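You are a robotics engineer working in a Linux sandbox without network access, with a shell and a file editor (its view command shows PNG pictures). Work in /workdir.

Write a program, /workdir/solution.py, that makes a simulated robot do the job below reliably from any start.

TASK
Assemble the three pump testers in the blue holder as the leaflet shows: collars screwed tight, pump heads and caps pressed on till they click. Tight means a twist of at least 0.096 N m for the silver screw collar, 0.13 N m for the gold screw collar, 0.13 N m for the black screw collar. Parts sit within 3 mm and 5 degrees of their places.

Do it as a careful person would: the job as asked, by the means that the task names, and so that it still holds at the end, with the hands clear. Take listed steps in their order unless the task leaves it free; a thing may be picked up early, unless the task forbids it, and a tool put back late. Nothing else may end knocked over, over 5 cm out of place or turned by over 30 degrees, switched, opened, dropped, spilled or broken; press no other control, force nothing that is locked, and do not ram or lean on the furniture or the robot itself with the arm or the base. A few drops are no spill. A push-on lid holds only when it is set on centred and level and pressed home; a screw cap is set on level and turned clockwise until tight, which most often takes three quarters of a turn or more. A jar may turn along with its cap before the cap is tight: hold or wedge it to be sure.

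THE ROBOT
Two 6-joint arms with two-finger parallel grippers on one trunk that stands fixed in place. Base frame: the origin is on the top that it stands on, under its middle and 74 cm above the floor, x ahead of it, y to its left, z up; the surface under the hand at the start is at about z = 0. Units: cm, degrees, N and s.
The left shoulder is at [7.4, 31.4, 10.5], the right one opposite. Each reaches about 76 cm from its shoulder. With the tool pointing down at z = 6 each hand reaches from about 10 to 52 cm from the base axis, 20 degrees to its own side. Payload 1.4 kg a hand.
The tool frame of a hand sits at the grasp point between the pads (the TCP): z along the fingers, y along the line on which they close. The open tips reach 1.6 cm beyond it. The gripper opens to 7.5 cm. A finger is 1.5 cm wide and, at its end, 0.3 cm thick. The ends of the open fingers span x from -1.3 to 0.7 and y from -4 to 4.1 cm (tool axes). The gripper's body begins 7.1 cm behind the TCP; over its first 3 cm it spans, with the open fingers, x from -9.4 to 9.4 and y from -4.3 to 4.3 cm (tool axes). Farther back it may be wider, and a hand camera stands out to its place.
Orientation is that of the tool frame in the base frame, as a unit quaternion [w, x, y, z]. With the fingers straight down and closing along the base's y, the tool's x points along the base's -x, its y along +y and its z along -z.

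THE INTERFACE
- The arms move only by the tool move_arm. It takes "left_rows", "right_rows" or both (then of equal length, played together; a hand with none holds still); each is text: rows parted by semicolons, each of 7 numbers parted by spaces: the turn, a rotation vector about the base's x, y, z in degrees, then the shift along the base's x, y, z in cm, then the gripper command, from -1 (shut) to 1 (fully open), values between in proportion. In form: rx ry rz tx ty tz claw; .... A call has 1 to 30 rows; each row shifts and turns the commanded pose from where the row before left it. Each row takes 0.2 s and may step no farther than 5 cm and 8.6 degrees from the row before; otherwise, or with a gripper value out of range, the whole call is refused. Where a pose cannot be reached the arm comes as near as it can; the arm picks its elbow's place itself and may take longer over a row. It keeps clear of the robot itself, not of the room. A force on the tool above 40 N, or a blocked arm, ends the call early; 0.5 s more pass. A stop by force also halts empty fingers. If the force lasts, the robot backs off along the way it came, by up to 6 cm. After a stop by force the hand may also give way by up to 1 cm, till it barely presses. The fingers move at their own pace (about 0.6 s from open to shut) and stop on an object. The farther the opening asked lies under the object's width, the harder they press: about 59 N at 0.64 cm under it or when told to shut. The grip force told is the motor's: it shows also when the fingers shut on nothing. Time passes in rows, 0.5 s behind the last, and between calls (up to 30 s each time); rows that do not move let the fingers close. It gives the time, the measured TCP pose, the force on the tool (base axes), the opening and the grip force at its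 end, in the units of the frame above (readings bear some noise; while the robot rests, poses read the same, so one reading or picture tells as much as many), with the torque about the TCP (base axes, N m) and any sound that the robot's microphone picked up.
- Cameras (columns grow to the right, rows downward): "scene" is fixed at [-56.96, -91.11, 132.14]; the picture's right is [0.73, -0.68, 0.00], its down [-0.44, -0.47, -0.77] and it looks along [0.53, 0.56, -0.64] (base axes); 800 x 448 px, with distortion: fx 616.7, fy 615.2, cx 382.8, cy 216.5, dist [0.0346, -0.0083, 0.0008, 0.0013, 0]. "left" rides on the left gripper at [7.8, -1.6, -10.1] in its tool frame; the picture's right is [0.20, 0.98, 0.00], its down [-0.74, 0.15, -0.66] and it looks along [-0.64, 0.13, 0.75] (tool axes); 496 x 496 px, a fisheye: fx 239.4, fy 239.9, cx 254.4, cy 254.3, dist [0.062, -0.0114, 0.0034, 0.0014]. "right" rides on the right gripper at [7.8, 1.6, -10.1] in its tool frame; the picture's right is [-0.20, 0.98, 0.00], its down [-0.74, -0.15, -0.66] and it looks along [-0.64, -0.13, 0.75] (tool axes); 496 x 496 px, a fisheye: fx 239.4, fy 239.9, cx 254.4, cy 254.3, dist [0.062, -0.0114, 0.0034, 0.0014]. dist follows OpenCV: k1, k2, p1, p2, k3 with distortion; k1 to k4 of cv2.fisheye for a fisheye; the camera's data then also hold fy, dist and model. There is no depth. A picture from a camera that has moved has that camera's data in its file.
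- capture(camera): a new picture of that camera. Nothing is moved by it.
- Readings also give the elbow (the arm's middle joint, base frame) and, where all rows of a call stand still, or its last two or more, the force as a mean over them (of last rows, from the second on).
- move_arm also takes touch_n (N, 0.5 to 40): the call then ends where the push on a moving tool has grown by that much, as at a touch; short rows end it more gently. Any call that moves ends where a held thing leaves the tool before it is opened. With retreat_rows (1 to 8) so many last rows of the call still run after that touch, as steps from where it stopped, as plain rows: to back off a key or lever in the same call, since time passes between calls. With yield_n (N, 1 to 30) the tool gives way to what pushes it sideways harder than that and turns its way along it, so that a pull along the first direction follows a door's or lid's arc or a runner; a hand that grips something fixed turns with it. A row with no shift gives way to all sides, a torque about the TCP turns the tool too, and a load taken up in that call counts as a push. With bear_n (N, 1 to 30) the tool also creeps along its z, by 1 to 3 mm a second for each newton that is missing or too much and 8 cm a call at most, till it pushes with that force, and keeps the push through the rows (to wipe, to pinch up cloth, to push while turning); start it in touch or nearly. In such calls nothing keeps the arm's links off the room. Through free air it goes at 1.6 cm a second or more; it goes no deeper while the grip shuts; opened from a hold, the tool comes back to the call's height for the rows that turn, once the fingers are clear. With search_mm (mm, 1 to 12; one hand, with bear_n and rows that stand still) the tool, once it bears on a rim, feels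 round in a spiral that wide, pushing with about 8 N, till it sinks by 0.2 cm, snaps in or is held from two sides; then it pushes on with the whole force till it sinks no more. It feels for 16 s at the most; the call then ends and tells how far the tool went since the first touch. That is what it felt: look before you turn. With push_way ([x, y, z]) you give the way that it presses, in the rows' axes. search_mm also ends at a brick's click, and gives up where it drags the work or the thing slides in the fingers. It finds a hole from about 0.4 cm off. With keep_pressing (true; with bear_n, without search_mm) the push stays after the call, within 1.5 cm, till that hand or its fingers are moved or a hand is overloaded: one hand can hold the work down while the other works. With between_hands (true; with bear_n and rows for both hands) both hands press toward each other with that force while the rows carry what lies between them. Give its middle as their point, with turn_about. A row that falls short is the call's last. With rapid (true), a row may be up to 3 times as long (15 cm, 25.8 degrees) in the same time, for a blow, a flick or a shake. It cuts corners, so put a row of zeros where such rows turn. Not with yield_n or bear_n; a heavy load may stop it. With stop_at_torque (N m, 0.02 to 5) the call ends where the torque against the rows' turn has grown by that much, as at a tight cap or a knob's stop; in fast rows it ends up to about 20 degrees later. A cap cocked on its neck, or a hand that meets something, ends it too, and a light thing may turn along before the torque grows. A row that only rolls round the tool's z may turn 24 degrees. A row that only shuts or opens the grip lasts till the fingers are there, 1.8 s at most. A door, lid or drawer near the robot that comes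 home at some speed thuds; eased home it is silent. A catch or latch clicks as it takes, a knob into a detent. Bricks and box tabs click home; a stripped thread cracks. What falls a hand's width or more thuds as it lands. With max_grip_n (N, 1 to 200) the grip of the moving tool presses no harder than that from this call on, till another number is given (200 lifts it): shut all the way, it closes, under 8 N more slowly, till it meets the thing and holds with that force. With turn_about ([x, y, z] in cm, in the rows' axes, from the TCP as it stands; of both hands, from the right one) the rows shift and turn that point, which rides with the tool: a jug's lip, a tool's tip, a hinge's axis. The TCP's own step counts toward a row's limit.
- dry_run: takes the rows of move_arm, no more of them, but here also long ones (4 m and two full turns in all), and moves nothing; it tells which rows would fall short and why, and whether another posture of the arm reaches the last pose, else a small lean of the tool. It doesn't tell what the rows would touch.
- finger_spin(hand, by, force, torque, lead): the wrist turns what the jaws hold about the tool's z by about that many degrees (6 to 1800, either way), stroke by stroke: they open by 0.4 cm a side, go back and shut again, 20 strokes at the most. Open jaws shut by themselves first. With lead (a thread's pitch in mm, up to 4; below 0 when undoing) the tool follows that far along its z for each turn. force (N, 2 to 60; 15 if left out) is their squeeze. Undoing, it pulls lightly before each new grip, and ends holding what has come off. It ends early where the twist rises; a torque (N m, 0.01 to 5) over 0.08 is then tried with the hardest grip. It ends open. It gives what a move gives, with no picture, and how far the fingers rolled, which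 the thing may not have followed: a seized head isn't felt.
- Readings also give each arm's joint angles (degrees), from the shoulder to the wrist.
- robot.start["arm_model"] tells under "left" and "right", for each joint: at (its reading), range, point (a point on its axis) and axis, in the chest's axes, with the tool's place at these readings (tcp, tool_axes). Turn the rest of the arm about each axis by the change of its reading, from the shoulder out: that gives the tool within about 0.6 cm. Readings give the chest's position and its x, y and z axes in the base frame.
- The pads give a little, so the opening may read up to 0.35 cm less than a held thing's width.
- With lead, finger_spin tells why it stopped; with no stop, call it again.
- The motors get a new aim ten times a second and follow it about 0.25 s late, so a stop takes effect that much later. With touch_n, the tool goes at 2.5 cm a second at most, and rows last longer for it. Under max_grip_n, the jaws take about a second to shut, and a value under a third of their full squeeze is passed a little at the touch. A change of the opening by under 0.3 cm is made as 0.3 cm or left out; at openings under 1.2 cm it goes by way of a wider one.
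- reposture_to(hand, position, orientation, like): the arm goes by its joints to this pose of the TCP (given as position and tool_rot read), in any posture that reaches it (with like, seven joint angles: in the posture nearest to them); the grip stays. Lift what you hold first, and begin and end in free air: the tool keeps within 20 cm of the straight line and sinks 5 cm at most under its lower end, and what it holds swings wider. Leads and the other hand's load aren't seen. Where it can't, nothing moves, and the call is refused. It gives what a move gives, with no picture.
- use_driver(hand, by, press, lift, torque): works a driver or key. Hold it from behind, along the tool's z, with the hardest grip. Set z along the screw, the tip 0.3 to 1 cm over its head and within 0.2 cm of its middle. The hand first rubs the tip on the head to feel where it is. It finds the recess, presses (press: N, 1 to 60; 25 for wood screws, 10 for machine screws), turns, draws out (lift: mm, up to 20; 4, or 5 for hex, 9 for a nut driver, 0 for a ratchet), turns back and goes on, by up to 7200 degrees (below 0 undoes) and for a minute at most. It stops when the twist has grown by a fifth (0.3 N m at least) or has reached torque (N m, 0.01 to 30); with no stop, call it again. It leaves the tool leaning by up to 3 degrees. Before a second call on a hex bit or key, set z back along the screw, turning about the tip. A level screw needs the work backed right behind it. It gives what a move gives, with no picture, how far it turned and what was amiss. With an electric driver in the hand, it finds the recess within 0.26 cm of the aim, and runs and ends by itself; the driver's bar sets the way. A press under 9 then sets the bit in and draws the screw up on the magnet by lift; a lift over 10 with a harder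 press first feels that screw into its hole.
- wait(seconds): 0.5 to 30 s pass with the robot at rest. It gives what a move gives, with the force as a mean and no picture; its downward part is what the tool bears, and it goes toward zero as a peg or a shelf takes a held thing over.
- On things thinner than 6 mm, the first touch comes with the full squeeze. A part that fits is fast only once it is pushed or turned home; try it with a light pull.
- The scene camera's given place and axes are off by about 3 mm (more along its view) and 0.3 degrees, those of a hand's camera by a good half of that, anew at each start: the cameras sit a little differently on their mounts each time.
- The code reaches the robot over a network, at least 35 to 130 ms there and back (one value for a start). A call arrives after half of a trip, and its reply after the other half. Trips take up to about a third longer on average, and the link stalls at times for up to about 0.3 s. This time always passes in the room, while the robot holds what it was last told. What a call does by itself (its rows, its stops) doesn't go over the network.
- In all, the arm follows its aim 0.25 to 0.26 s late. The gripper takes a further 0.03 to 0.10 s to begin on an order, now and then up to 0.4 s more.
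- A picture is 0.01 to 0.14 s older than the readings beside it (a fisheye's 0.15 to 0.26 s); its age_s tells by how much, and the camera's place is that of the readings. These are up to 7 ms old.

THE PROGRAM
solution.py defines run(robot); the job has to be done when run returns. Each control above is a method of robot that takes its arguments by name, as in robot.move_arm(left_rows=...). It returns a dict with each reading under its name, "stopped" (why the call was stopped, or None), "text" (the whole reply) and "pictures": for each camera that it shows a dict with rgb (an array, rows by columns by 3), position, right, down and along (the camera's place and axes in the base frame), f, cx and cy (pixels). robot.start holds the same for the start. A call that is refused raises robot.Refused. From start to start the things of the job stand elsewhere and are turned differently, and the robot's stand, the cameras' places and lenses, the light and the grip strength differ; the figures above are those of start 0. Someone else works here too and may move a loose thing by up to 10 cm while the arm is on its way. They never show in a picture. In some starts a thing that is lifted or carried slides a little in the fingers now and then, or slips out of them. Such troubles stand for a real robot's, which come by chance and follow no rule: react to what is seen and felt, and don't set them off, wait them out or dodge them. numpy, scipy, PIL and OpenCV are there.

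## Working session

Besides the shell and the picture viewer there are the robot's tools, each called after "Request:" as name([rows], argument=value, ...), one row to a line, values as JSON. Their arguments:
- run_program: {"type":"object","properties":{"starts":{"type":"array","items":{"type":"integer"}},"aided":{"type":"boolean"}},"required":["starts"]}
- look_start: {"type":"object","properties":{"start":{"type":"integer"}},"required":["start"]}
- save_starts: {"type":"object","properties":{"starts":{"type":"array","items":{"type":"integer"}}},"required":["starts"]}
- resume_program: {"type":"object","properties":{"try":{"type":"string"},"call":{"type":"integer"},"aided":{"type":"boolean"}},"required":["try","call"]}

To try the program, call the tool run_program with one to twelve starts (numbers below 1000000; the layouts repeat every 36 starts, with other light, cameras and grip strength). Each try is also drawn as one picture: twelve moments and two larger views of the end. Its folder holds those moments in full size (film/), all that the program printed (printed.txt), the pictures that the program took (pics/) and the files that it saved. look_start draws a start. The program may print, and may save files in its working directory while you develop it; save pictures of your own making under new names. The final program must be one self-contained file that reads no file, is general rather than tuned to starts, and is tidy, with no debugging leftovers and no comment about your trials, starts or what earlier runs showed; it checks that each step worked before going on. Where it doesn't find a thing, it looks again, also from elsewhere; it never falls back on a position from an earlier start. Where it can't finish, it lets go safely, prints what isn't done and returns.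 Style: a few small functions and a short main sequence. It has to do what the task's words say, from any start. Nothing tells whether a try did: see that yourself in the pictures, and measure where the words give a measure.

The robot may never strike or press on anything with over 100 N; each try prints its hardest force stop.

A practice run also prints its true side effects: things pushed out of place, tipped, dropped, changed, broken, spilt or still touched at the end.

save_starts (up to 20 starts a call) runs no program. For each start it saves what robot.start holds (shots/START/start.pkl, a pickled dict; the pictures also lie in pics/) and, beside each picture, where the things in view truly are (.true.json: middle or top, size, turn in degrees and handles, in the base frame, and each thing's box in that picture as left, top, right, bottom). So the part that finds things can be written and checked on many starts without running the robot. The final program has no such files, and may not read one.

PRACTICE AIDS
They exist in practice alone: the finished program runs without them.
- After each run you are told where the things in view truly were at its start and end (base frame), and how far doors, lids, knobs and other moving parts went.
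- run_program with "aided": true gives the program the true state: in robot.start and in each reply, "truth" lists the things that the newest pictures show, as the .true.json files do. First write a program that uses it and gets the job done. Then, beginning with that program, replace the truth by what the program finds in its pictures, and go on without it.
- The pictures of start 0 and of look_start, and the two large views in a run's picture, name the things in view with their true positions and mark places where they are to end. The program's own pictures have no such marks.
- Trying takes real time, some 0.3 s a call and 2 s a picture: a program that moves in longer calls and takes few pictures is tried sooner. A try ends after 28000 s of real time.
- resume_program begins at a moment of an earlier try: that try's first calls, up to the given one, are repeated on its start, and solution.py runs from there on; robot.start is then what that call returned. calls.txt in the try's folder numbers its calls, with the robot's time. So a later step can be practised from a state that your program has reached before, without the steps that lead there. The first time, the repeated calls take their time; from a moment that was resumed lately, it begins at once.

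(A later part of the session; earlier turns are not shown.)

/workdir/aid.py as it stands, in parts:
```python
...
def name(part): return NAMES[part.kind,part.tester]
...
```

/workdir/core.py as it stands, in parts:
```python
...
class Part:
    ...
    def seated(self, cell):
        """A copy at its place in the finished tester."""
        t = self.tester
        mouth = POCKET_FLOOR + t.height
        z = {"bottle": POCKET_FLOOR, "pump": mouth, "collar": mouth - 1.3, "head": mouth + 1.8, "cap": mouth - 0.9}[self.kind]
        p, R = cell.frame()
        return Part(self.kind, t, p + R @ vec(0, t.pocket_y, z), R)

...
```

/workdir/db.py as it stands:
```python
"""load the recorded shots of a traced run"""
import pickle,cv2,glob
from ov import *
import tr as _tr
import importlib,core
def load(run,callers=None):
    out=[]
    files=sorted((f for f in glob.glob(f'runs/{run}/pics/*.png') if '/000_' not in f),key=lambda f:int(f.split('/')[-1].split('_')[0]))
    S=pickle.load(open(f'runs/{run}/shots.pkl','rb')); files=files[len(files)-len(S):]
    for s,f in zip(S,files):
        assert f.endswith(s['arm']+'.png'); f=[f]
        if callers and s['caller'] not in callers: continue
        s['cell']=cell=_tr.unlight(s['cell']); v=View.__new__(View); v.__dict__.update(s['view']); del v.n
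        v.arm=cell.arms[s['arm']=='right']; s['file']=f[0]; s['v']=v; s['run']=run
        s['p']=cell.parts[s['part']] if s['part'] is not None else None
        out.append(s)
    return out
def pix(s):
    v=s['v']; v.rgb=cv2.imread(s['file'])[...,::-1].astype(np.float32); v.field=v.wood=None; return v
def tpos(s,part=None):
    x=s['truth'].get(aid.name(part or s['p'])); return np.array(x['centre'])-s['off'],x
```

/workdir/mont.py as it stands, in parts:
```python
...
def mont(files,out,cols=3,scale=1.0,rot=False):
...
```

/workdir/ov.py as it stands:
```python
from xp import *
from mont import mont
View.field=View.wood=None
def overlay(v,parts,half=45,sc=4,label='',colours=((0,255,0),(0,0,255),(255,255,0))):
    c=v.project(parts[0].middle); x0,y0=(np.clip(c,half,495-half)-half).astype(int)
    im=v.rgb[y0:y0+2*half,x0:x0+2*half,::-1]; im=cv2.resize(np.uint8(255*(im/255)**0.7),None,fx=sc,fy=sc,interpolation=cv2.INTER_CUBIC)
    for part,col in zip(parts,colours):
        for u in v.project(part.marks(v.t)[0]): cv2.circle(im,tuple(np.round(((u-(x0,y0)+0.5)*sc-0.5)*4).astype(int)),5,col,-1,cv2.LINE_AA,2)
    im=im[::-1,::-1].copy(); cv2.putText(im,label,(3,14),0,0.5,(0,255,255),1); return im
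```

View /workdir/runs/023_start19/film.png

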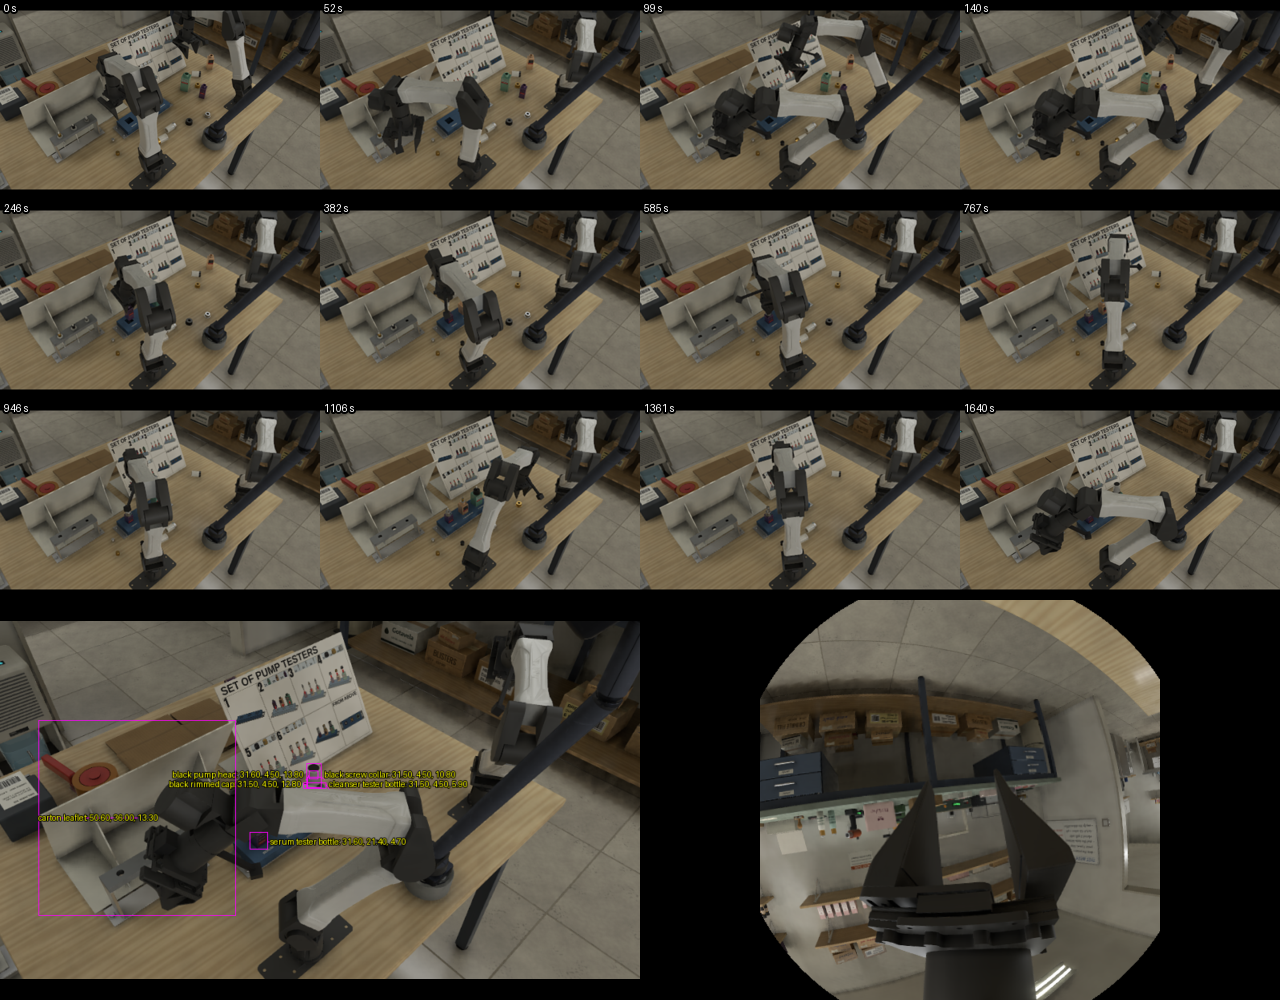

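```bash
cd /workdir; grep -E "PICK|PECK|DONE|HOLD|SLID|as_seen feel|Trying|!!" runs/023_start19/trace.txt | cut -c1-210
```

```text
[95 143] PICK cleanser bottle right at [ 30.25 -15.61   5.3 ] grasp 0 pitch 15 spin 270 score 0.99  T-B [ 0.02 -0.05  0.  ] tilt 0/0
[103 174]   HOLD cleanser bottle held [1.72 0.06 7.96] T-B [-0.07 -0.02 -0.06] (along 0.07 across 0.01) tilt 1/0
[107 180]   SLID
[110 183]   SLID
[117 192]   as_seen feel_in shift [ 0.12 -0.02  0.07] edges 74 
[122 205]   PECK cleanser bottle gate 2.45 -> -0.72 True off along -0.29 across -0.08
[130 215] DONE cleanser bottle hops 0 time 72 T-B [-0.01 -0.    0.  ] tilt 0/0
[130 215] PICK serum bottle left at [ 20.5  -17.86   4.1 ] grasp 0 pitch 20 spin 180 score 0.94  T-B [-0.23  0.    0.  ] tilt 0/0
[140 239]   HOLD serum bottle held [ 1.69 -0.    5.49] T-B [-0.41  0.02 -0.11] (along 0.20 across -0.36) tilt 0/0
[147 250]   as_seen feel_in shift [-0.28 -0.04  0.01] edges 94 
[149 256]   PECK serum bottle gate 2.45 -> 0.08 False off along -0.32 across 0.01
[152 263]   PECK serum bottle gate 2.45 -> 0.10 False off along -0.39 across -0.07
[155 269]   PECK serum bottle gate 2.45 -> -0.83 True off along -0.11 across 0.04
[163 279] DONE serum bottle hops 2 time 64 T-B [-0.09  0.1   0.  ] tilt 0/0
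[163 279] PICK foundation bottle right at [ 33.25 -39.36   4.6 ] grasp 0 pitch 25 spin 270 score 0.87  T-B [-0.08 -0.2   0.  ] tilt 0/0
[175 304]   HOLD foundation bottle held [2.51 0.14 6.35] T-B [-0.36 -0.11  0.03] (along 0.35 across 0.15) tilt 0/0
[179 312]   SLID
[186 321]   as_seen feel_in shift [0.06 0.03 0.08] edges 44 
[191 334]   PECK foundation bottle gate 2.45 -> -1.08 True off along -0.05 across -0.02
[199 345] DONE foundation bottle hops 0 time 66 T-B [0. 0. 0.] tilt 0/0
[199 345] PICK serum pump left at [37.24 38.15  8.45] grasp 0 pitch 30 spin 0 score 1.00  T-B [ 0.03 -0.01  0.05] tilt 0/0
[208 364]   HOLD serum pump held [0.63 0.   1.8 ] T-B [ 0.15  0.   -0.12] (along -0.15 across -0.00) tilt 1/0
[215 374]   as_seen feel_in shift [-0.06  0.04  0.02] edges 88 bottlefit [ 0.17  0.02 -0.  ] 0.38
[218 382]   PECK serum pump gate 7.20 -> -0.96 True off along 0.10 across 0.06
[223 387]   as_seen feel_in shift [-0.13  0.09  0.01] edges 88 bottlefit [-0.24  0.09  0.  ] 0.37
[225 393]   PECK serum pump gate 2.00 -> -0.87 True off along 0.10 across 0.02
[233 402] DONE serum pump hops 0 time 58 T-B [ 0.01 -0.1  -0.05] tilt 0/0
[233 402] PICK foundation pump left at [37.23 50.15  7.95] grasp 0 pitch 30 spin 0 score 1.00  T-B [ 0.04 -0.01  0.05] tilt 0/0
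[242 418]   HOLD foundation pump held [ 0.59 -0.    1.94] T-B [ 0.18 -0.15 -0.06] (along -0.18 across -0.15) tilt 0/0
[249 430]   as_seen feel_in shift [0.19 0.03 0.15] edges 71 bottlefit [0.03 0.05 0.  ] 0.59
[254 443]   PECK foundation pump gate 8.20 -> -0.91 True off along 0.03 across 0.07
[259 449]   as_seen feel_in shift [0.12 0.13 0.11] edges 63 bottlefit [ 0.1 -0.  -0. ] 0.50
[262 457]   PECK foundation pump gate 2.00 -> -0.99 True off along 0.03 across 0.06
[270 466] DONE foundation pump hops 0 time 64 T-B [-0.1   0.   -0.05] tilt 0/0
[270 466] PICK cleanser pump left at [37.23 44.15  7.25] grasp 0 pitch 30 spin 0 score 1.00  T-B [ 0.03 -0.01  0.05] tilt 0/0
[278 480]   HOLD cleanser pump held [ 0.69 -0.12  1.91] T-B [ 0.07 -0.05 -0.07] (along -0.07 across -0.05) tilt 2/0
[285 492]   as_seen feel_in shift [-0.01  0.03  0.02] edges 30 bottlefit [ 0.11  0.04 -0.  ] 0.45
[288 500]   PECK cleanser pump gate 9.60 -> -1.03 True off along -0.05 across 0.02
[293 506]   as_seen feel_in shift [0.03 0.18 0.11] edges 30 bottlefit [ 0.07 -0.05  0.  ] 0.37
[295 512]   PECK cleanser pump gate 2.00 -> -0.91 True off along 0.07 across -0.01
[303 521] DONE cleanser pump hops 0 time 55 T-B [-0.11  0.1  -0.05] tilt 0/0
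[303 521] PICK serum collar left at [10.   -9.36  0.9 ] grasp 0 pitch 15 spin 0 score 0.99  T-B [-0.03  0.2   0.  ] tilt 0/0
[312 539]   HOLD serum collar held [0.39 0.   2.4 ] T-B [-0.28  0.34 -0.04] (along 0.28 across 0.34) tilt 0/0
[319 550]   as_seen feel_in shift [-0.01 -0.04  0.13] edges 55 bottlefit [ 0.11 -0.02 -0.  ] 0.43
[321 555]   PECK serum collar gate 2.70 -> -0.96 True off along 0.05 across -0.11
[326 560]   as_seen feel_in shift [ 0.07 -0.1   0.13] edges 51 bottlefit [ 0.1   0.04 -0.  ] 0.42
[329 568]   PECK serum collar gate 1.40 -> -0.96 True off along -0.00 across -0.05
[401 677] DONE serum collar hops 0 time 156 T-B [0.01 0.   0.  ] tilt 0/0
[401 677] PICK cleanser collar left at [13.25  0.14  0.9 ] grasp 0 pitch 15 spin 240 score 0.99  T-B [-0.08  0.2   0.  ] tilt 0/0
[409 692]   HOLD cleanser collar held [ 0.48 -0.02  2.43] T-B [-0.22  0.52 -0.01] (along 0.34 across -0.45) tilt 0/0
[416 701]   as_seen feel_in shift [0.05 0.04 0.08] edges 51 bottlefit [ 0.19 -0.   -0.  ] 0.49
[419 710]   PECK cleanser collar gate 2.70 -> -1.02 True off along -0.01 across 0.05
[424 714]   as_seen feel_in shift [0.   0.08 0.09] edges 53 bottlefit [ 0.04 -0.02  0.  ] 0.52
[426 720]   PECK cleanser collar gate 1.40 -> -0.89 True off along -0.03 across 0.14
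[499 844] DONE cleanser collar hops 0 time 167 T-B [-0.01 -0.    0.  ] tilt 0/0
[499 844] PICK foundation collar left at [ 27.25 -22.36   0.9 ] grasp 0 pitch 30 spin 270 score 0.81  T-B [-0.08  0.1   0.  ] tilt 0/0
[508 861]   HOLD foundation collar held [ 0.94 -0.03  2.25] T-B [-0.36  0.01 -0.06] (along 0.01 across -0.36) tilt 0/0
[515 872]   as_seen feel_in shift [-0.05  0.11  0.03] edges 54 bottlefit [ 0.17 -0.09 -0.  ] 0.32
[517 877]   PECK foundation collar gate 2.70 -> -0.95 True off along -0.05 across 0.08
[522 882]   as_seen feel_in shift [-0.11  0.13  0.06] edges 56 bottlefit [ 0.25 -0.14 -0.  ] 0.43
[524 888]   PECK foundation collar gate 1.40 -> -0.06 False off along -0.39 across 0.03
[528 897]   PECK foundation collar gate 1.40 -> -0.07 False off along -0.37 across -0.07
[532 906]   PECK foundation collar gate 1.40 -> -0.33 False off along -0.19 across 0.12
[537 914]   PECK foundation collar gate 1.40 -> -0.19 False off along -0.32 across 0.17
[540 921]   PECK foundation collar gate 1.40 -> -0.07 False off along -0.36 across 0.02
[543 927]   PECK foundation collar gate 1.40 -> -0.19 False off along -0.30 across 0.36
[550 940]   PECK foundation collar gate 1.40 -> -0.22 False off along -0.13 across 0.03
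[556 954]   PECK foundation collar gate 1.40 -> -0.00 False off along -0.39 across 0.34
[562 968]   PECK foundation collar gate 1.40 -> -0.27 False off along -0.29 across 0.09
[569 980]   PECK foundation collar gate 1.40 -> -0.18 False off along -0.16 across 0.14
[572 987]   PECK foundation collar gate 1.40 -> 0.04 False off along -0.36 across 0.10
[575 994]   PECK foundation collar gate 1.40 -> -0.15 False off along -0.33 across 0.18
[580 1002]   PECK foundation collar gate 1.40 -> -0.21 False off along -0.12 across 0.01
[586 1016]   PECK foundation collar gate 1.40 -> -0.02 False off along -0.44 across 0.13
[590 1025]   PECK foundation collar gate 1.40 -> 0.00 False off along -0.35 across 0.16
[595 1033]   PECK foundation collar gate 1.40 -> -0.14 False off along -0.22 across 0.12
[598 1039]   PECK foundation collar gate 1.40 -> 0.02 False off along -0.38 across 0.17
[602 1048]   PECK foundation collar gate 1.40 -> -0.05 False off along -0.39 across 0.20
[607 1056]   PECK foundation collar gate 1.40 -> -0.10 False off along -0.29 across -0.06
[610 1063]   PECK foundation collar gate 1.40 -> -0.07 False off along -0.25 across 0.14
[616 1077]   PECK foundation collar gate 1.40 -> -0.05 False off along -0.30 across 0.08
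[619 1079] Trying again: the foundation collar does not go in.
[632 1100] PICK foundation collar left at [ 17.82 -12.1    0.9 ] grasp 0 pitch 15 spin 15 score 0.99  T-B [-0.35  0.44  0.  ] tilt 0/0
[641 1117]   HOLD foundation collar held [ 0.45 -0.02  2.46] T-B [-0.17  0.18 -0.07] (along 0.22 across 0.11) tilt 0/0
[648 1127]   as_seen feel_in shift [-0.09 -0.03 -0.05] edges 76 bottlefit [ 0.21 -0.14 -0.  ] 0.45
[650 1133]   PECK foundation collar gate 2.70 -> -0.97 True off along -0.02 across -0.10
[655 1138]   as_seen feel_in shift [-0.    0.02  0.01] edges 44 bottlefit [ 0.14 -0.22 -0.  ] 0.45
[659 1148]   PECK foundation collar gate 1.40 -> -0.75 True off along -0.07 across -0.15
[729 1264] DONE foundation collar hops 0 time 164 T-B [0. 0. 0.] tilt 0/0
[729 1264] PICK serum head left at [28.25 32.64  0.8 ] grasp 0 pitch 15 spin 270 score 0.99  T-B [0.22 0.   0.  ] tilt 0/0
[738 1280]   HOLD serum head held [ 0.29 -0.03  1.95] T-B [-0.23 -0.06 -0.07] (along -0.06 across -0.23) tilt 1/0
[745 1290]   as_seen feel_in shift [-0.01 -0.03  0.16] edges 73 bottlefit [-0.11  0.05 -0.  ] 0.38
[749 1300]   PECK serum head gate 0.85 -> -0.93 True off along 0.00 across 0.08
[758 1309]   !! heard: snap | stopped: None
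[763 1314] DONE serum head hops 0 time 50 T-B [-0.09  0.    0.  ] tilt 0/0
[763 1314] PICK foundation head left at [21.75 34.89  0.8 ] grasp 0 pitch 15 spin 45 score 0.99  T-B [0.12 0.15 0.  ] tilt 0/0
[772 1333]   HOLD foundation head held [ 0.32 -0.03  1.92] T-B [-0.25 -0.05 -0.05] (along 0.22 across 0.14) tilt 0/0
[780 1345]   as_seen feel_in shift [-0.14 -0.02 -0.03] edges 79 bottlefit [0.15 0.06 0.  ] 0.39
[782 1350]   PECK foundation head gate 0.85 -> -0.87 True off along -0.09 across 0.04
[792 1361]   !! heard: snap | stopped: None
[797 1366] DONE foundation head hops 0 time 52 T-B [0. 0. 0.] tilt 0/0
[797 1366] PICK cleanser head left at [18.75 24.14  0.8 ] grasp 0 pitch 15 spin 15 score 0.99  T-B [0.02 0.1  0.  ] tilt 0/0
[806 1382]   HOLD cleanser head held [0.29 0.03 1.96] T-B [-0.29  0.08 -0.04] (along 0.26 across 0.15) tilt 0/0
[814 1394]   as_seen feel_in shift [-0.12  0.07 -0.04] edges 76 bottlefit [0.16 0.03 0.  ] 0.42
[817 1402]   PECK cleanser head gate 0.85 -> -0.26 False off along -0.11 across -0.05
[823 1416]   PECK cleanser head gate 0.85 -> -0.90 True off along -0.08 across 0.07
[834 1427]   !! heard: snap | stopped: None
[839 1433] DONE cleanser head hops 1 time 67 T-B [-0.01 -0.    0.  ] tilt 0/0
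[839 1433] PICK cleanser cap right at [ 33.5  -28.11   1.74] grasp 0 pitch 75 spin 345 score 0.69  T-B [-0.03 -0.15  0.06] tilt 90/90
[849 1455]   HOLD cleanser cap held [ 3.47 -0.08  1.81] T-B [-0.17  0.29  0.04] (along -0.07 across 0.31) tilt 90/90
[856 1466]   as_seen feel_in shift [-0.  0. -0.] edges 0 bottlefit [ 0.31  0.3  -0.  ] 0.31
[860 1476]   PECK cleanser cap gate 4.30 -> -0.87 True off along -0.08 across -0.04
[865 1481]   as_seen feel_in shift [-0.  0. -0.] edges 0 bottlefit [-0.35  0.12 -0.  ] 0.17
[867 1487]   PECK cleanser cap gate 1.40 -> -0.29 False off along -0.21 across 0.17
[870 1493]   PECK cleanser cap gate 1.40 -> -0.64 True off along -0.03 across 0.04
[878 1504]   !! heard: snap | stopped: None
[883 1511] DONE cleanser cap hops 1 time 78 T-B [-0.11 -0.    0.  ] tilt 0/0
[883 1511] PICK serum cap left at [16.    9.64  1.45] grasp 0 pitch -55 spin 180 score 0.57  T-B [ 0.17 -0.   -0.05] tilt 90/90
[892 1532]   HOLD serum cap held [-2.9   0.06  2.95] T-B [-0.46  0.18  0.02] (along 0.15 across -0.47) tilt 90/90
[899 1543]   as_seen feel_in shift [-0. -0.  0.] edges 0 bottlefit [-0.01  0.07  0.  ] 0.32
[901 1548]   PECK serum cap gate 4.30 -> -1.02 True off along 0.01 across -0.04
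[903 1549]   SLID
[906 1553]   as_seen feel_in shift [-0. -0.  0.] edges 0 bottlefit [-0.49 -0.45  0.  ] 0.10
[908 1559]   PECK serum cap gate 1.40 -> -0.56 True off along 0.13 across 0.16
[916 1569]   !! heard: snap | stopped: None
[921 1575] DONE serum cap hops 0 time 64 T-B [ 0.01 -0.1   0.  ] tilt 0/0
[921 1575] PICK foundation cap left at [14.25 16.89  1.59] grasp 0 pitch 55 spin 0 score 0.95  T-B [ 0.02 -0.05  0.01] tilt 90/90
[929 1589]   HOLD foundation cap held [ 2.92 -0.    2.97] T-B [-0.12  0.5   0.01] (along 0.47 across -0.20) tilt 90/90
[936 1600]   as_seen feel_in shift [-0.16 -0.14  0.11] edges 35 bottlefit [-0.18  0.15 -0.  ] 0.29
[938 1606]   PECK foundation cap gate 4.30 -> -0.85 True off along -0.05 across -0.03
[943 1611]   as_seen feel_in shift [-0.17 -0.13  0.13] edges 47 bottlefit [-0.37  0.17  0.  ] 0.33
[945 1616]   PECK foundation cap gate 1.40 -> -0.68 True off along -0.26 across -0.05
[954 1629]   !! heard: snap | stopped: None
[959 1636] DONE foundation cap hops 0 time 61 T-B [0.  0.1 0. ] tilt 0/0
```

```bash
cd /workdir; awk -F'[][ ]' '$2>=499 && $2<=560' runs/023_start19/trace.txt | cut -c1-230 | grep -v "look " | head -80
```

```text
[499 844]   as_seen confirm shift [-0.12  0.05 -0.01] edges 83 
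[499 844]   fit confirm cleanser collar score 0.57 paint 0.50 moved [ 0.02 -0.04 -0.11] rot [0. 0. 0.] T-B [-0.13 -0.05  0.13] (along 0.14 across -0.00) tilt 0/0
[499 844] DONE cleanser collar hops 0 time 167 T-B [-0.01 -0.    0.  ] tilt 0/0
[499 844] PICK foundation collar left at [ 27.25 -22.36   0.9 ] grasp 0 pitch 30 spin 270 score 0.81  T-B [-0.08  0.1   0.  ] tilt 0/0
[500 849]    travel left [ 27.25 -21.91   6.33] miss [-0.11 -0.32 -0.5 ] q [-67.33  52.91  40.81  55.2  100.01  21.  ]
[502 850]   fit locate foundation collar score 0.60 paint 0.81 moved [0.1  0.15 0.  ] rot [0. 0. 0.] T-B [-0.18 -0.05  0.  ] (along -0.05 across -0.18) tilt 0/0
[503 852]    settle approach [ 27.35 -21.75   6.33] miss [ 0.04 -0.    0.35] rot [-0.63  0.05 -0.1 ] lines 1 bias [ 0.08 -0.94  0.62 -0.38  0.16  0.19]
[505 858]    settle approach [ 27.35 -21.75   2.33] miss [ 0.01  0.01 -0.02] rot [0.07 0.04 0.04] lines 2 bias [ 0.12 -0.73  0.17 -0.24  0.2   0.22]
[506 860]    grip pick (0, 30) w 2.6 f 26.9
[508 861]   fit measure_hold foundation collar score 0.60 paint 0.78 moved [-0.03 -0.12 -0.  ] rot [0. 0. 0.] T-B [-0.36  0.17  0.  ] (along 0.17 across -0.36) tilt 0/0
[508 861]   HOLD foundation collar held [ 0.94 -0.03  2.25] T-B [-0.36  0.01 -0.06] (along 0.01 across -0.36) tilt 0/0
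[509 863]    line shift [ 27.36 -21.85   6.48] f 0 miss [-0.01  0.24  0.19] rot [ 0.17 -0.11 -0.09] F [-2.8  6.1 -3.8] w 2.6 
[510 867]    travel left [30.81 13.46 16.22] miss [ 0.06 -0.11  0.06] q [-28.79  -7.82 103.47  60.09 110.4   43.2 ]
[512 868]   fit check_hold foundation collar score 0.60 paint 0.56 moved [-0.05  0.03  0.03] rot [ 2.93  0.82 -0.  ] T-B [-0.19 -0.32  0.03] (along -0.26 across -0.27) tilt 0/4
[512 868]   fit check_hold foundation collar score 0.57 paint 0.57 moved [-0.01  0.04  0.01] rot [ 3.4   0.95 -0.  ] T-B [-0.23 -0.34  0.05] (along -0.27 across -0.31) tilt 0/4
[513 871]    settle feel_in [30.81 13.46 14.12] miss [ 0.02  0.02 -0.  ] rot [ 0.16  0.42 -0.17] lines 1 bias [ 0.23 -0.22 -0.36  0.33  0.36  0.48]
[515 872]   as_seen feel_in shift [-0.05  0.11  0.03] edges 54 bottlefit [ 0.17 -0.09 -0.  ] 0.32
[516 874]    settle peck [30.93 13.44 14.15] miss [ 0.02 -0.02  0.  ] rot [0.   0.09 0.13] lines 1 bias [ 0.23 -0.17 -0.42  0.34  0.35  0.4 ]
[517 877]    line peck [30.93 13.44 12.65] f 0 miss [-0.09  0.03 -0.05] rot [0.08 0.01 0.09] F [ 0.  -0.4 -0.5] w 2.6 
[517 877]   PECK foundation collar gate 2.70 -> -0.95 True off along -0.05 across 0.08
[519 878]   fit check_hold foundation collar score 0.55 paint 0.52 moved [-0.06  0.03  0.02] rot [ 2.94  0.79 -0.  ] T-B [-0.25 -0.27 -0.01] (along -0.20 across -0.31) tilt 1/3
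[519 878]   fit check_hold foundation collar score 0.49 paint 0.52 moved [-0.01  0.04  0.02] rot [ 3.14  0.84 -0.  ] T-B [-0.3  -0.29  0.  ] (along -0.20 across -0.36) tilt 1/3
[520 881]    settle feel_in [30.81 13.46 12.82] miss [-0.06  0.02  0.06] rot [-0.    0.07 -0.07] lines 1 bias [ 0.23 -0.2  -0.46  0.45  0.38  0.43]
[522 882]   as_seen feel_in shift [-0.11  0.13  0.06] edges 56 bottlefit [ 0.25 -0.14 -0.  ] 0.43
[523 885]    settle peck [30.97 13.39 12.88] miss [ 0.04 -0.05  0.02] rot [-0.03 -0.11 -0.05] lines 1 bias [ 0.19 -0.19 -0.49  0.41  0.36  0.43]
[524 888]    line peck [30.97 13.39 11.38] f 0 miss [-0.12  0.37 -0.94] rot [1.21 1.   0.12] F [-1.7  2.3  1.3] w 2.57 
[524 888]   PECK foundation collar gate 1.40 -> -0.06 False off along -0.39 across 0.03
[525 889]    line feel_in [30.97 13.39 12.88] f 0 miss [0.06 0.06 0.25] rot [-0.02 -0.08 -0.02] F [-0.7  1.1 -2.5] w 2.57 
[527 894]    settle peck [31.01 13.23 12.88] miss [ 0.04 -0.03  0.02] rot [-0.13  0.04  0.  ] lines 2 bias [ 0.26 -0.26 -0.38  0.45  0.43  0.46]
[528 897]    line peck [31.01 13.23 11.38] f 0 miss [-0.01  0.38 -0.93] rot [1.24 0.9  0.17] F [-1.3  1.4  1.5] w 2.57 
[528 897]   PECK foundation collar gate 1.40 -> -0.07 False off along -0.37 across -0.07
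[529 898]    line feel_in [31.01 13.23 12.88] f 0 miss [0.05 0.11 0.17] rot [0.24 0.22 0.01] F [-4.1  1.6 -3.2] w 2.57 
[531 903]    settle peck [30.93 13.54 12.88] miss [-0.02 -0.01 -0.03] rot [0.02 0.08 0.11] lines 2 bias [ 0.38 -0.2  -0.45  0.52  0.45  0.5 ]
[532 906]    line peck [30.93 13.54 11.38] f 0 miss [-0.15  0.15 -0.67] rot [ 0.58  0.57 -0.08] F [0.8 0.  3.8] w 2.57 
[532 906]   PECK foundation collar gate 1.40 -> -0.33 False off along -0.19 across 0.12
[534 907]   fit check_hold foundation collar score 0.49 paint 0.48 moved [-0.01  0.04  0.01] rot [2.94 0.79 0.02] T-B [-0.25 -0.08  0.06] (along -0.01 across -0.26) tilt 6/2
[534 907]   fit check_hold foundation collar score 0.50 paint 0.52 moved [-0.03  0.1   0.02] rot [7.72 2.09 0.06] T-B [-0.24 -0.14  0.04] (along -0.07 across -0.26) tilt 6/7
[535 908]    line feel_in [30.93 13.54 12.88] f 0 miss [-0.07 -0.06  0.29] rot [ 0.03 -0.07 -0.23] F [-3.8  1.5 -3.4] w 2.57 
[536 911]    settle peck [30.82 13.35 12.88] miss [ 0.01  0.05 -0.01] rot [ 0.01 -0.05  0.05] lines 1 bias [ 0.41 -0.24 -0.41  0.5   0.44  0.52]
[537 914]    line peck [30.82 13.35 11.38] f 0 miss [-0.23  0.27 -0.81] rot [0.87 1.06 0.23] F [-0.8  1.4  2.3] w 2.57 
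[537 914]   PECK foundation collar gate 1.40 -> -0.19 False off along -0.32 across 0.17
[538 915]    line feel_in [30.82 13.35 12.88] f 0 miss [-0.01  0.01  0.19] rot [-0.04  0.26 -0.25] F [-1.3  0.5 -2.3] w 2.57 
[539 918]    settle peck [31.13 13.43 12.88] miss [ 0.01 -0.01 -0.  ] rot [ 0.02 -0.02  0.06] lines 1 bias [ 0.4  -0.23 -0.41  0.48  0.41  0.48]
[540 921]    line peck [31.13 13.43 11.38] f 0 miss [-0.11  0.34 -0.93] rot [ 1.35  0.61 -0.05] F [0.2 0.7 4.6] w 2.53 
[540 921]   PECK foundation collar gate 1.40 -> -0.07 False off along -0.36 across 0.02
[541 922]    line feel_in [31.13 13.43 12.88] f 0 miss [-0.01 -0.04  0.09] rot [ 0.09 -0.02 -0.21] F [-2.4  1.  -2.2] w 2.53 
[542 924]    settle peck [30.86 13.19 12.88] miss [-0.04  0.   -0.02] rot [ 0.1   0.13 -0.03] lines 1 bias [ 0.38 -0.19 -0.44  0.54  0.4   0.48]
[543 927]    line peck [30.86 13.19 11.38] f 0 miss [-0.4   0.2  -0.81] rot [ 0.74  1.49 -0.09] F [-0.2  0.5  4.2] w 2.53 
[543 927]   PECK foundation collar gate 1.40 -> -0.19 False off along -0.30 across 0.36
[545 928]   fit check_hold foundation collar score 0.42 paint 0.44 moved [-0.    0.04  0.07] rot [2.94 0.79 0.07] T-B [-0.22  0.02  0.06] (along 0.07 across -0.21) tilt 7/2
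[545 928]   fit check_hold foundation collar score 0.47 paint 0.47 moved [-0.03  0.12  0.04] rot [9.38 2.53 0.22] T-B [-0.19 -0.07  0.09] (along -0.01 across -0.20) tilt 7/9
[546 930]    line feel_in [30.86 13.19 12.88] f 0 miss [0.03 0.01 0.4 ] rot [-0.19 -0.12 -0.28] F [-1.4  0.8 -2.4] w 2.53 
[549 937]    settle peck [31.17 13.27 12.88] miss [ 0.02 -0.05 -0.02] rot [-0.13 -0.05 -0.19] lines 3 bias [ 0.53 -0.12 -0.54  0.58  0.46  0.67]
[550 940]    line peck [31.17 13.27 11.38] f 0 miss [-0.06  0.12 -0.78] rot [ 0.78  0.6  -0.02] F [-2.1  0.3  1.9] w 2.53 
[550 940]   PECK foundation collar gate 1.40 -> -0.22 False off along -0.13 across 0.03
[551 941]    line feel_in [31.17 13.27 12.88] f 0 miss [-0.06 -0.03  0.09] rot [-0.05  0.19 -0.11] F [-2.5  1.5 -2.5] w 2.53 
[555 951]    settle peck [30.78 13.5  12.88] miss [-0.02  0.04  0.  ] rot [ 0.02  0.07 -0.04] lines 4 bias [ 0.6  -0.19 -0.62  0.65  0.43  0.68]
[556 954]    line peck [30.78 13.5  11.38] f 0 miss [-0.4  0.3 -1. ] rot [1.27 1.63 0.14] F [-0.7  0.9  3.2] w 2.53 
[556 954]   PECK foundation collar gate 1.40 -> -0.00 False off along -0.39 across 0.34
[557 955]    line feel_in [30.78 13.5  12.88] f 0 miss [-0.06 -0.07  0.29] rot [ 0.04  0.1  -0.01] F [-1.4  0.7 -1.8] w 2.53 
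```

```bash
cd /workdir; grep -E "PICK|PECK|DONE|HOLD|SLID|as_seen feel|Trying|!!" runs/023_start8/trace.txt | cut -c1-170 | awk -F'[][ ]' '$2>=290'; cat mont.py
```

```text
[298 517]   HOLD serum collar held [ 0.4  -0.01  2.42] T-B [-0.16  0.11 -0.03] (along 0.12 across 0.15) tilt 0/0
[306 531]   as_seen feel_in shift [-0.03  0.11  0.01] edges 58 bottlefit [ 0.05 -0.06 -0.  ] 0.49
[309 539]   PECK serum collar gate 2.70 -> -1.09 True off along 0.07 across 0.13
[314 543]   as_seen feel_in shift [-0.11  0.15 -0.  ] edges 57 bottlefit [ 0.06 -0.02  0.  ] 0.54
[319 556]   PECK serum collar gate 1.40 -> -0.27 False off along -0.22 across -0.10
[325 570]   PECK serum collar gate 1.40 -> -1.06 True off along 0.03 across -0.11
[401 698] DONE serum collar hops 1 time 203 T-B [-0.01  0.    0.  ] tilt 0/0
[401 698] PICK cleanser collar right at [ 14.5  -12.12   0.9 ] grasp 0 pitch 15 spin 0 score 0.99  T-B [0.08 0.3  0.  ] tilt 0/0
[410 714]   HOLD cleanser collar held [ 0.34 -0.    2.42] T-B [-0.16 -0.19  0.01] (along 0.16 across -0.19) tilt 0/0
[417 724]   as_seen feel_in shift [-0.1  -0.03 -0.14] edges 77 bottlefit [ 0.01  0.01 -0.  ] 0.48
[422 736]   PECK cleanser collar gate 2.70 -> -1.00 True off along -0.09 across 0.02
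[427 741]   as_seen feel_in shift [-0.12  0.   -0.12] edges 74 bottlefit [0.04 0.02 0.  ] 0.48
[430 749]   PECK cleanser collar gate 1.40 -> -0.92 True off along -0.09 across 0.07
[507 881] DONE cleanser collar hops 0 time 183 T-B [ 0.01 -0.    0.  ] tilt 0/0
[507 881] PICK foundation collar right at [ 38.25 -11.12   0.9 ] grasp 0 pitch 10 spin 45 score 0.94  T-B [0.43 0.1  0.  ] tilt 0/0
[515 895]   HOLD foundation collar held [0.33 0.06 2.37] T-B [ 0.22  0.01 -0.01] (along -0.16 across -0.15) tilt 0/0
[522 905]   as_seen feel_in shift [-0.11  0.14 -0.14] edges 72 bottlefit [-0.02 -0.06 -0.  ] 0.42
[527 918]   PECK foundation collar gate 2.70 -> -0.92 True off along -0.08 across 0.10
[532 922]   as_seen feel_in shift [-0.14  0.11 -0.16] edges 71 bottlefit [0.16 0.11 0.  ] 0.40
[535 930]   PECK foundation collar gate 1.40 -> 0.24 False off along -0.11 across 0.01
[540 942]   PECK foundation collar gate 1.40 -> 0.19 False off along 0.00 across 0.04
[546 956]   PECK foundation collar gate 1.40 -> 0.07 False off along -0.13 across -0.06
[551 964]   PECK foundation collar gate 1.40 -> 0.08 False off along -0.06 across 0.04
[557 977]   PECK foundation collar gate 1.40 -> 0.04 False off along -0.08 across -0.05
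[563 991]   PECK foundation collar gate 1.40 -> 0.06 False off along 0.09 across -0.03
[565 992]   SLID
[565 992] Trying again: the foundation collar has tilted in the fingers.
[578 1013] PICK foundation collar right at [ 35.03 -25.26   0.9 ] grasp 0 pitch 15 spin 0 score 0.99  T-B [0.24 0.04 0.  ] tilt 0/0
[586 1026]   HOLD foundation collar held [0.37 0.04 2.42] T-B [ 0.03 -0.08 -0.02] (along -0.05 across -0.06) tilt 0/0
[593 1036]   as_seen feel_in shift [-0.08  0.04 -0.16] edges 94 bottlefit [-0.04 -0.   -0.  ] 0.45
[596 1044]   PECK foundation collar gate 2.70 -> -0.97 True off along -0.01 across 0.07
[601 1048]   as_seen feel_in shift [-0.11  0.05 -0.14] edges 94 bottlefit [ 0.02  0.01 -0.  ] 0.43
[605 1058]   PECK foundation collar gate 1.40 -> -0.15 False off along 0.07 across 0.12
[609 1068]   PECK foundation collar gate 1.40 -> 0.10 False off along -0.09 across 0.13
[612 1074]   PECK foundation collar gate 1.40 -> -0.05 False off along -0.24 across 0.10
[619 1087]   PECK foundation collar gate 1.40 -> -0.05 False off along -0.15 across 0.17
[625 1101]   PECK foundation collar gate 1.40 -> -0.05 False off along -0.11 across 0.08
[629 1110]   PECK foundation collar gate 1.40 -> -0.03 False off along -0.06 across 0.19
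[637 1125]   PECK foundation collar gate 1.40 -> -0.08 False off along -0.04 across 0.07
[642 1136]   PECK foundation collar gate 1.40 -> 0.25 False off along -0.15 across 0.16
[648 1150]   PECK foundation collar gate 1.40 -> -0.09 False off along -0.17 across 0.01
[656 1165]   PECK foundation collar gate 1.40 -> 0.00 False off along -0.05 across 0.11
[662 1179]   PECK foundation collar gate 1.40 -> 0.27 False off along -0.28 across 0.01
[665 1185]   PECK foundation collar gate 1.40 -> 0.15 False off along -0.25 across 0.11
[671 1195]   PECK foundation collar gate 1.40 -> 0.04 False off along -0.17 across -0.01
[677 1209]   PECK foundation collar gate 1.40 -> 0.30 False off along -0.27 across 0.07
[683 1223]   PECK foundation collar gate 1.40 -> 0.31 False off along -0.30 across 0.07
[685 1224]   SLID
[685 1224] Trying again: the foundation collar has tilted in the fingers.
[698 1245] PICK foundation collar right at [ 33.98 -24.99   0.9 ] grasp 0 pitch 15 spin 0 score 0.99  T-B [ 0.2  -0.23  0.  ] tilt 0/0
[706 1257]   HOLD foundation collar held [0.38 0.06 2.33] T-B [-0.02 -0.16  0.01] (along -0.08 across -0.14) tilt 0/0
[714 1270]   as_seen feel_in shift [-0.1  -0.02 -0.13] edges 95 bottlefit [ 0.2  0.1 -0. ] 0.51
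[719 1282]   PECK foundation collar gate 2.70 -> -0.98 True off along -0.03 across -0.01
[724 1287]   as_seen feel_in shift [-0.14 -0.07 -0.14] edges 97 bottlefit [0.27 0.12 0.  ] 0.48
[728 1298]   PECK foundation collar gate 1.40 -> 0.17 False off along -0.10 across 0.11
[732 1306]   PECK foundation collar gate 1.40 -> 0.14 False off along -0.10 across 0.11
[736 1316]   PECK foundation collar gate 1.40 -> -0.73 True off along -0.18 across 0.10
[825 1459] DONE foundation collar hops 2 time 214 T-B [0. 0. 0.] tilt 0/0
[825 1459] PICK cleanser head left at [22.   32.13  0.8 ] grasp 0 pitch 25 spin 315 score 0.86  T-B [0.08 0.05 0.  ] tilt 0/0
[834 1479]   HOLD cleanser head held [0.47 0.02 1.95] T-B [ 0.06 -0.03 -0.  ] (along -0.06 across 0.02) tilt 0/0
[842 1493]   as_seen feel_in shift [0.19 0.05 0.26] edges 39 bottlefit [-0.19  0.04 -0.  ] 0.33
[847 1506]   PECK cleanser head gate 0.85 -> -0.89 True off along -0.10 across 0.16
[858 1518]   !! heard: snap | stopped: None
[863 1526] DONE cleanser head hops 0 time 67 T-B [0.01 0.1  0.  ] tilt 0/0
[863 1526] PICK foundation head left at [11.75 21.38  0.8 ] grasp 0 pitch 10 spin 345 score 0.70  T-B [0.03 0.   0.  ] tilt 0/0
[871 1540]   HOLD foundation head held [0.16 0.07 1.94] T-B [-0.07 -0.13 -0.  ] (along 0.04 across -0.14) tilt 0/0
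[878 1550]   as_seen feel_in shift [ 0.01 -0.01  0.07] edges 85 bottlefit [ 0.02 -0.1   0.  ] 0.29
[881 1558]   PECK foundation head gate 0.85 -> -0.30 False off along -0.15 across 0.05
[887 1572]   PECK foundation head gate 0.85 -> -0.35 False off along -0.05 across -0.02
[892 1583]   PECK foundation head gate 0.85 -> -0.37 False off along -0.14 across -0.07
[894 1584]   SLID
[894 1584] Trying again: the foundation head has tilted in the fingers.
[907 1604] PICK foundation head right at [ 19.84 -25.69   0.8 ] grasp 0 pitch 15 spin 0 score 0.99  T-B [-0.16 -0.63  0.  ] tilt 0/0
[918 1629]   HOLD foundation head held [ 0.26 -0.    1.98] T-B [-0.05  0.24  0.01] (along 0.25 across 0.01) tilt 0/0
[926 1642]   as_seen feel_in shift [-0.1  -0.03 -0.13] edges 96 bottlefit [0.29 0.11 0.  ] 0.30
[929 1650]   PECK foundation head gate 0.85 -> -0.29 False off along -0.11 across 0.32
[932 1656]   PECK foundation head gate 0.85 -> -0.79 True off along -0.01 across 0.05
[945 1671]   !! heard: snap | stopped: None
[950 1677] DONE foundation head hops 1 time 73 T-B [-0.1  0.   0. ] tilt 0/0
[950 1677] PICK serum head left at [12.5  33.38  0.8 ] grasp 0 pitch -20 spin 75 score 0.53  T-B [-0.02 -0.1   0.  ] tilt 0/0
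[956 1690]   !! left hand out of reach, approached as far as the arm can: row 5 (row 5: the arm would meet the robot's body; short by 1.0 cm and 2.0 degrees) | stopped: N
[957 1691]   !! left hand out of reach, approached as far as the arm can: row 1 (row 1: the arm would meet the robot's body; short by 1.0 cm and 2.0 degrees) | stopped: N
[958 1692]   !! left hand out of reach, approached as far as the arm can: row 1 (row 1: the arm would meet the robot's body; short by 1.2 cm and 2.0 degrees) | stopped: N
[958 1692] Trying again: the fingers are held up on their way to the serum head.
[959 1693]   !! left hand out of reach, approached as far as the arm can: row 1 (row 1: the arm would meet the robot's body; short by 0.4 cm and 1.0 degrees) | stopped: N
[960 1695] PICK serum head left at [12.45 33.27  0.8 ] grasp 0 pitch -20 spin 75 score 0.52  T-B [0.02 0.01 0.  ] tilt 0/0
[966 1704]   !! left hand out of reach, approached as far as the arm can: row 5 (row 5: the arm would meet the robot's body; short by 1.4 cm and 4.0 degrees) | stopped: N
[967 1704]   !! left hand out of reach, approached as far as the arm can: row 1 (row 1: the arm would meet the robot's body; short by 1.0 cm and 1.0 degrees) | stopped: N
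[968 1705]   !! left hand out of reach, approached as far as the arm can: row 1 (row 1: the arm would meet the robot's body; short by 1.1 cm and 1.0 degrees) | stopped: N
[968 1705] Trying again: the fingers are held up on their way to the serum head.
[969 1706]   !! left hand out of reach, approached as far as the arm can: row 1 (row 1: the arm would meet the robot's body; short by 0.5 cm and 1.0 degrees) | stopped: N
[970 1708] PICK serum head left at [12.38 33.32  0.8 ] grasp 0 pitch -20 spin 75 score 0.51  T-B [ 0.1  -0.04  0.  ] tilt 0/0
[976 1717]   !! left hand out of reach, approached as far as the arm can: row 5 (row 5: the arm would meet the robot's body; short by 1.2 cm and 3.0 degrees) | stopped: N
[977 1718]   !! left hand out of reach, approached as far as the arm can: row 1 (row 1: the arm would meet the robot's body; short by 0.8 cm and 3.0 degrees) | stopped: N
[978 1719]   !! left hand out of reach, approached as far as the arm can: row 1 (row 1: the arm would meet the robot's body; short by 0.9 cm and 3.0 degrees) | stopped: N
[978 1719] Trying again: the fingers are held up on their way to the serum head.
[979 1720]   !! left hand out of reach, approached as far as the arm can: row 1 (row 1: the arm would meet the robot's body; short by 0.6 cm and 2.0 degrees) | stopped: N
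[980 1722] PICK serum head left at [12.5  33.29  0.8 ] grasp 0 pitch -20 spin 75 score 0.53  T-B [-0.02 -0.01  0.  ] tilt 0/0
[986 1730]   !! left hand out of reach, approached as far as the arm can: row 5 (row 5: the arm would meet the robot's body; short by 1.2 cm and 3.0 degrees) | stopped: N
[987 1731]   !! left hand out of reach, approached as far as the arm can: row 1 (row 1: the arm would meet the robot's body; short by 0.9 cm and 2.0 degrees) | stopped: N
[988 1732]   !! left hand out of reach, approached as far as the arm can: row 1 (row 1: the arm would meet the robot's body; short by 1.0 cm and 2.0 degrees) | stopped: N
[988 1732] Trying again: the fingers are held up on their way to the serum head.
import cv2,sys,numpy as np
def mont(files,out,cols=3,scale=1.0,rot=False):
    ims=[]
    for f in files:
        im=cv2.imread(f) if isinstance(f,str) else f
        if rot: im=im[::-1,::-1].copy()
        im=cv2.resize(im,None,fx=scale,fy=scale,interpolation=cv2.INTER_CUBIC if scale>1 else cv2.INTER_AREA)
        if isinstance(f,str): cv2.putText(im,f.split('/')[-1][:-4],(3,14),0,0.5,(0,255,255),1)
        ims.append(im)
    h=max(i.shape[0] for i in ims);w=max(i.shape[1] for i in ims)
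    ims=[cv2.copyMakeBorder(i,0,h-i.shape[0],0,w-i.shape[1],0) for i in ims]
    while len(ims)%cols: ims.append(np.zeros_like(ims[0]))
    cv2.imwrite(out,np.vstack([np.hstack(ims[r:r+cols]) for r in range(0,len(ims),cols)]))
if __name__=='__main__':
    mont(sys.argv[5:],sys.argv[1],int(sys.argv[2]),float(sys.argv[3]),sys.argv[4]=='r')
```

```bash
cd /workdir; cat > k2.py <<'E'
import sys
from db import *
run,a,b=sys.argv[1],int(sys.argv[2]),int(sys.argv[3]); draw=len(sys.argv)<5
ims=[]
for s in load(run):
    if a<=s['n']<=b:
        v=pix(s); c=s['cell']; p=s['p']; g=p.seated(c); bot=[x for x in c.parts if x.kind=='bottle' and x.tester is p.tester][0]
        T=s['truth']; t=lambda q:(np.array(T[aid.name(q)]['centre'])-s['off'],T[aid.name(q)]['tilt'],T[aid.name(q)]['n']==s['n'])
        print(s['n'],s['caller'],[ (q.kind,*t(q)) for q in c.parts if q.tester is p.tester and q.kind in('bottle','pump',p.kind)])
        im=overlay(v,[p],half=50,sc=4,label=f"{s['n']} {s['caller']}",colours=((0,255,0),) if draw else ())
        ims.append(im)
mont(ims[:12],'v/a.png',cols=4)
E
python3 k2.py 023_start8 590 700 n
```

```text
590 carry [('bottle', array([30.28, -2.12,  5.2 ]), 0, True), ('pump', array([30.28, -2.02,  7.  ]), 0, True), ('collar', array([30.68, -2.02, 14.7 ]), 0, True)]
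593 feel_in [('bottle', array([30.28, -2.12,  5.2 ]), 0, True), ('pump', array([30.28, -2.02,  7.  ]), 0, True), ('collar', array([30.68, -2.02, 12.5 ]), 0, True)]
598 feel_in [('bottle', array([30.28, -2.12,  5.2 ]), 0, True), ('pump', array([30.28, -2.02,  7.  ]), 0, True), ('collar', array([30.48, -1.92, 11.  ]), 1, True)]
601 feel_in [('bottle', array([30.28, -2.12,  5.2 ]), 0, True), ('pump', array([30.28, -2.02,  7.  ]), 0, True), ('collar', array([30.38, -2.12, 11.3 ]), 1, True)]
614 feel_in [('bottle', array([30.28, -2.12,  5.2 ]), 0, True), ('pump', array([30.28, -2.12,  7.  ]), 0, True), ('collar', array([30.48, -2.02, 10.7 ]), 7, True)]
631 feel_in [('bottle', array([30.28, -2.12,  5.2 ]), 0, True), ('pump', array([30.38, -2.12,  6.9 ]), 0, True), ('collar', array([30.58, -1.92, 10.7 ]), 9, True)]
650 feel_in [('bottle', array([30.28, -2.12,  5.2 ]), 0, True), ('pump', array([30.18, -2.12,  7.  ]), 0, True), ('collar', array([30.38, -1.92, 10.7 ]), 9, True)]
667 feel_in [('bottle', array([30.38, -2.02,  5.2 ]), 1, True), ('pump', array([30.28, -2.12,  7.  ]), 5, True), ('collar', array([30.98, -1.92, 10.9 ]), 9, True)]
685 feel_in [('bottle', array([30.38, -2.02,  5.2 ]), 1, True), ('pump', array([30.28, -2.12,  7.  ]), 3, True), ('collar', array([30.28, -1.92, 11.1 ]), 9, True)]
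689 back_off [('bottle', array([30.28, -2.02,  5.2 ]), 0, True), ('pump', array([30.38, -2.02,  7.  ]), 0, True), ('collar', array([30.18, -1.82, 17.2 ]), 8, True)]
692 carry [('bottle', array([30.28, -2.02,  5.2 ]), 0, True), ('pump', array([30.38, -2.02,  7.  ]), 0, True), ('collar', array([ 33.38, -24.92,   5.1 ]), 3, True)]
```

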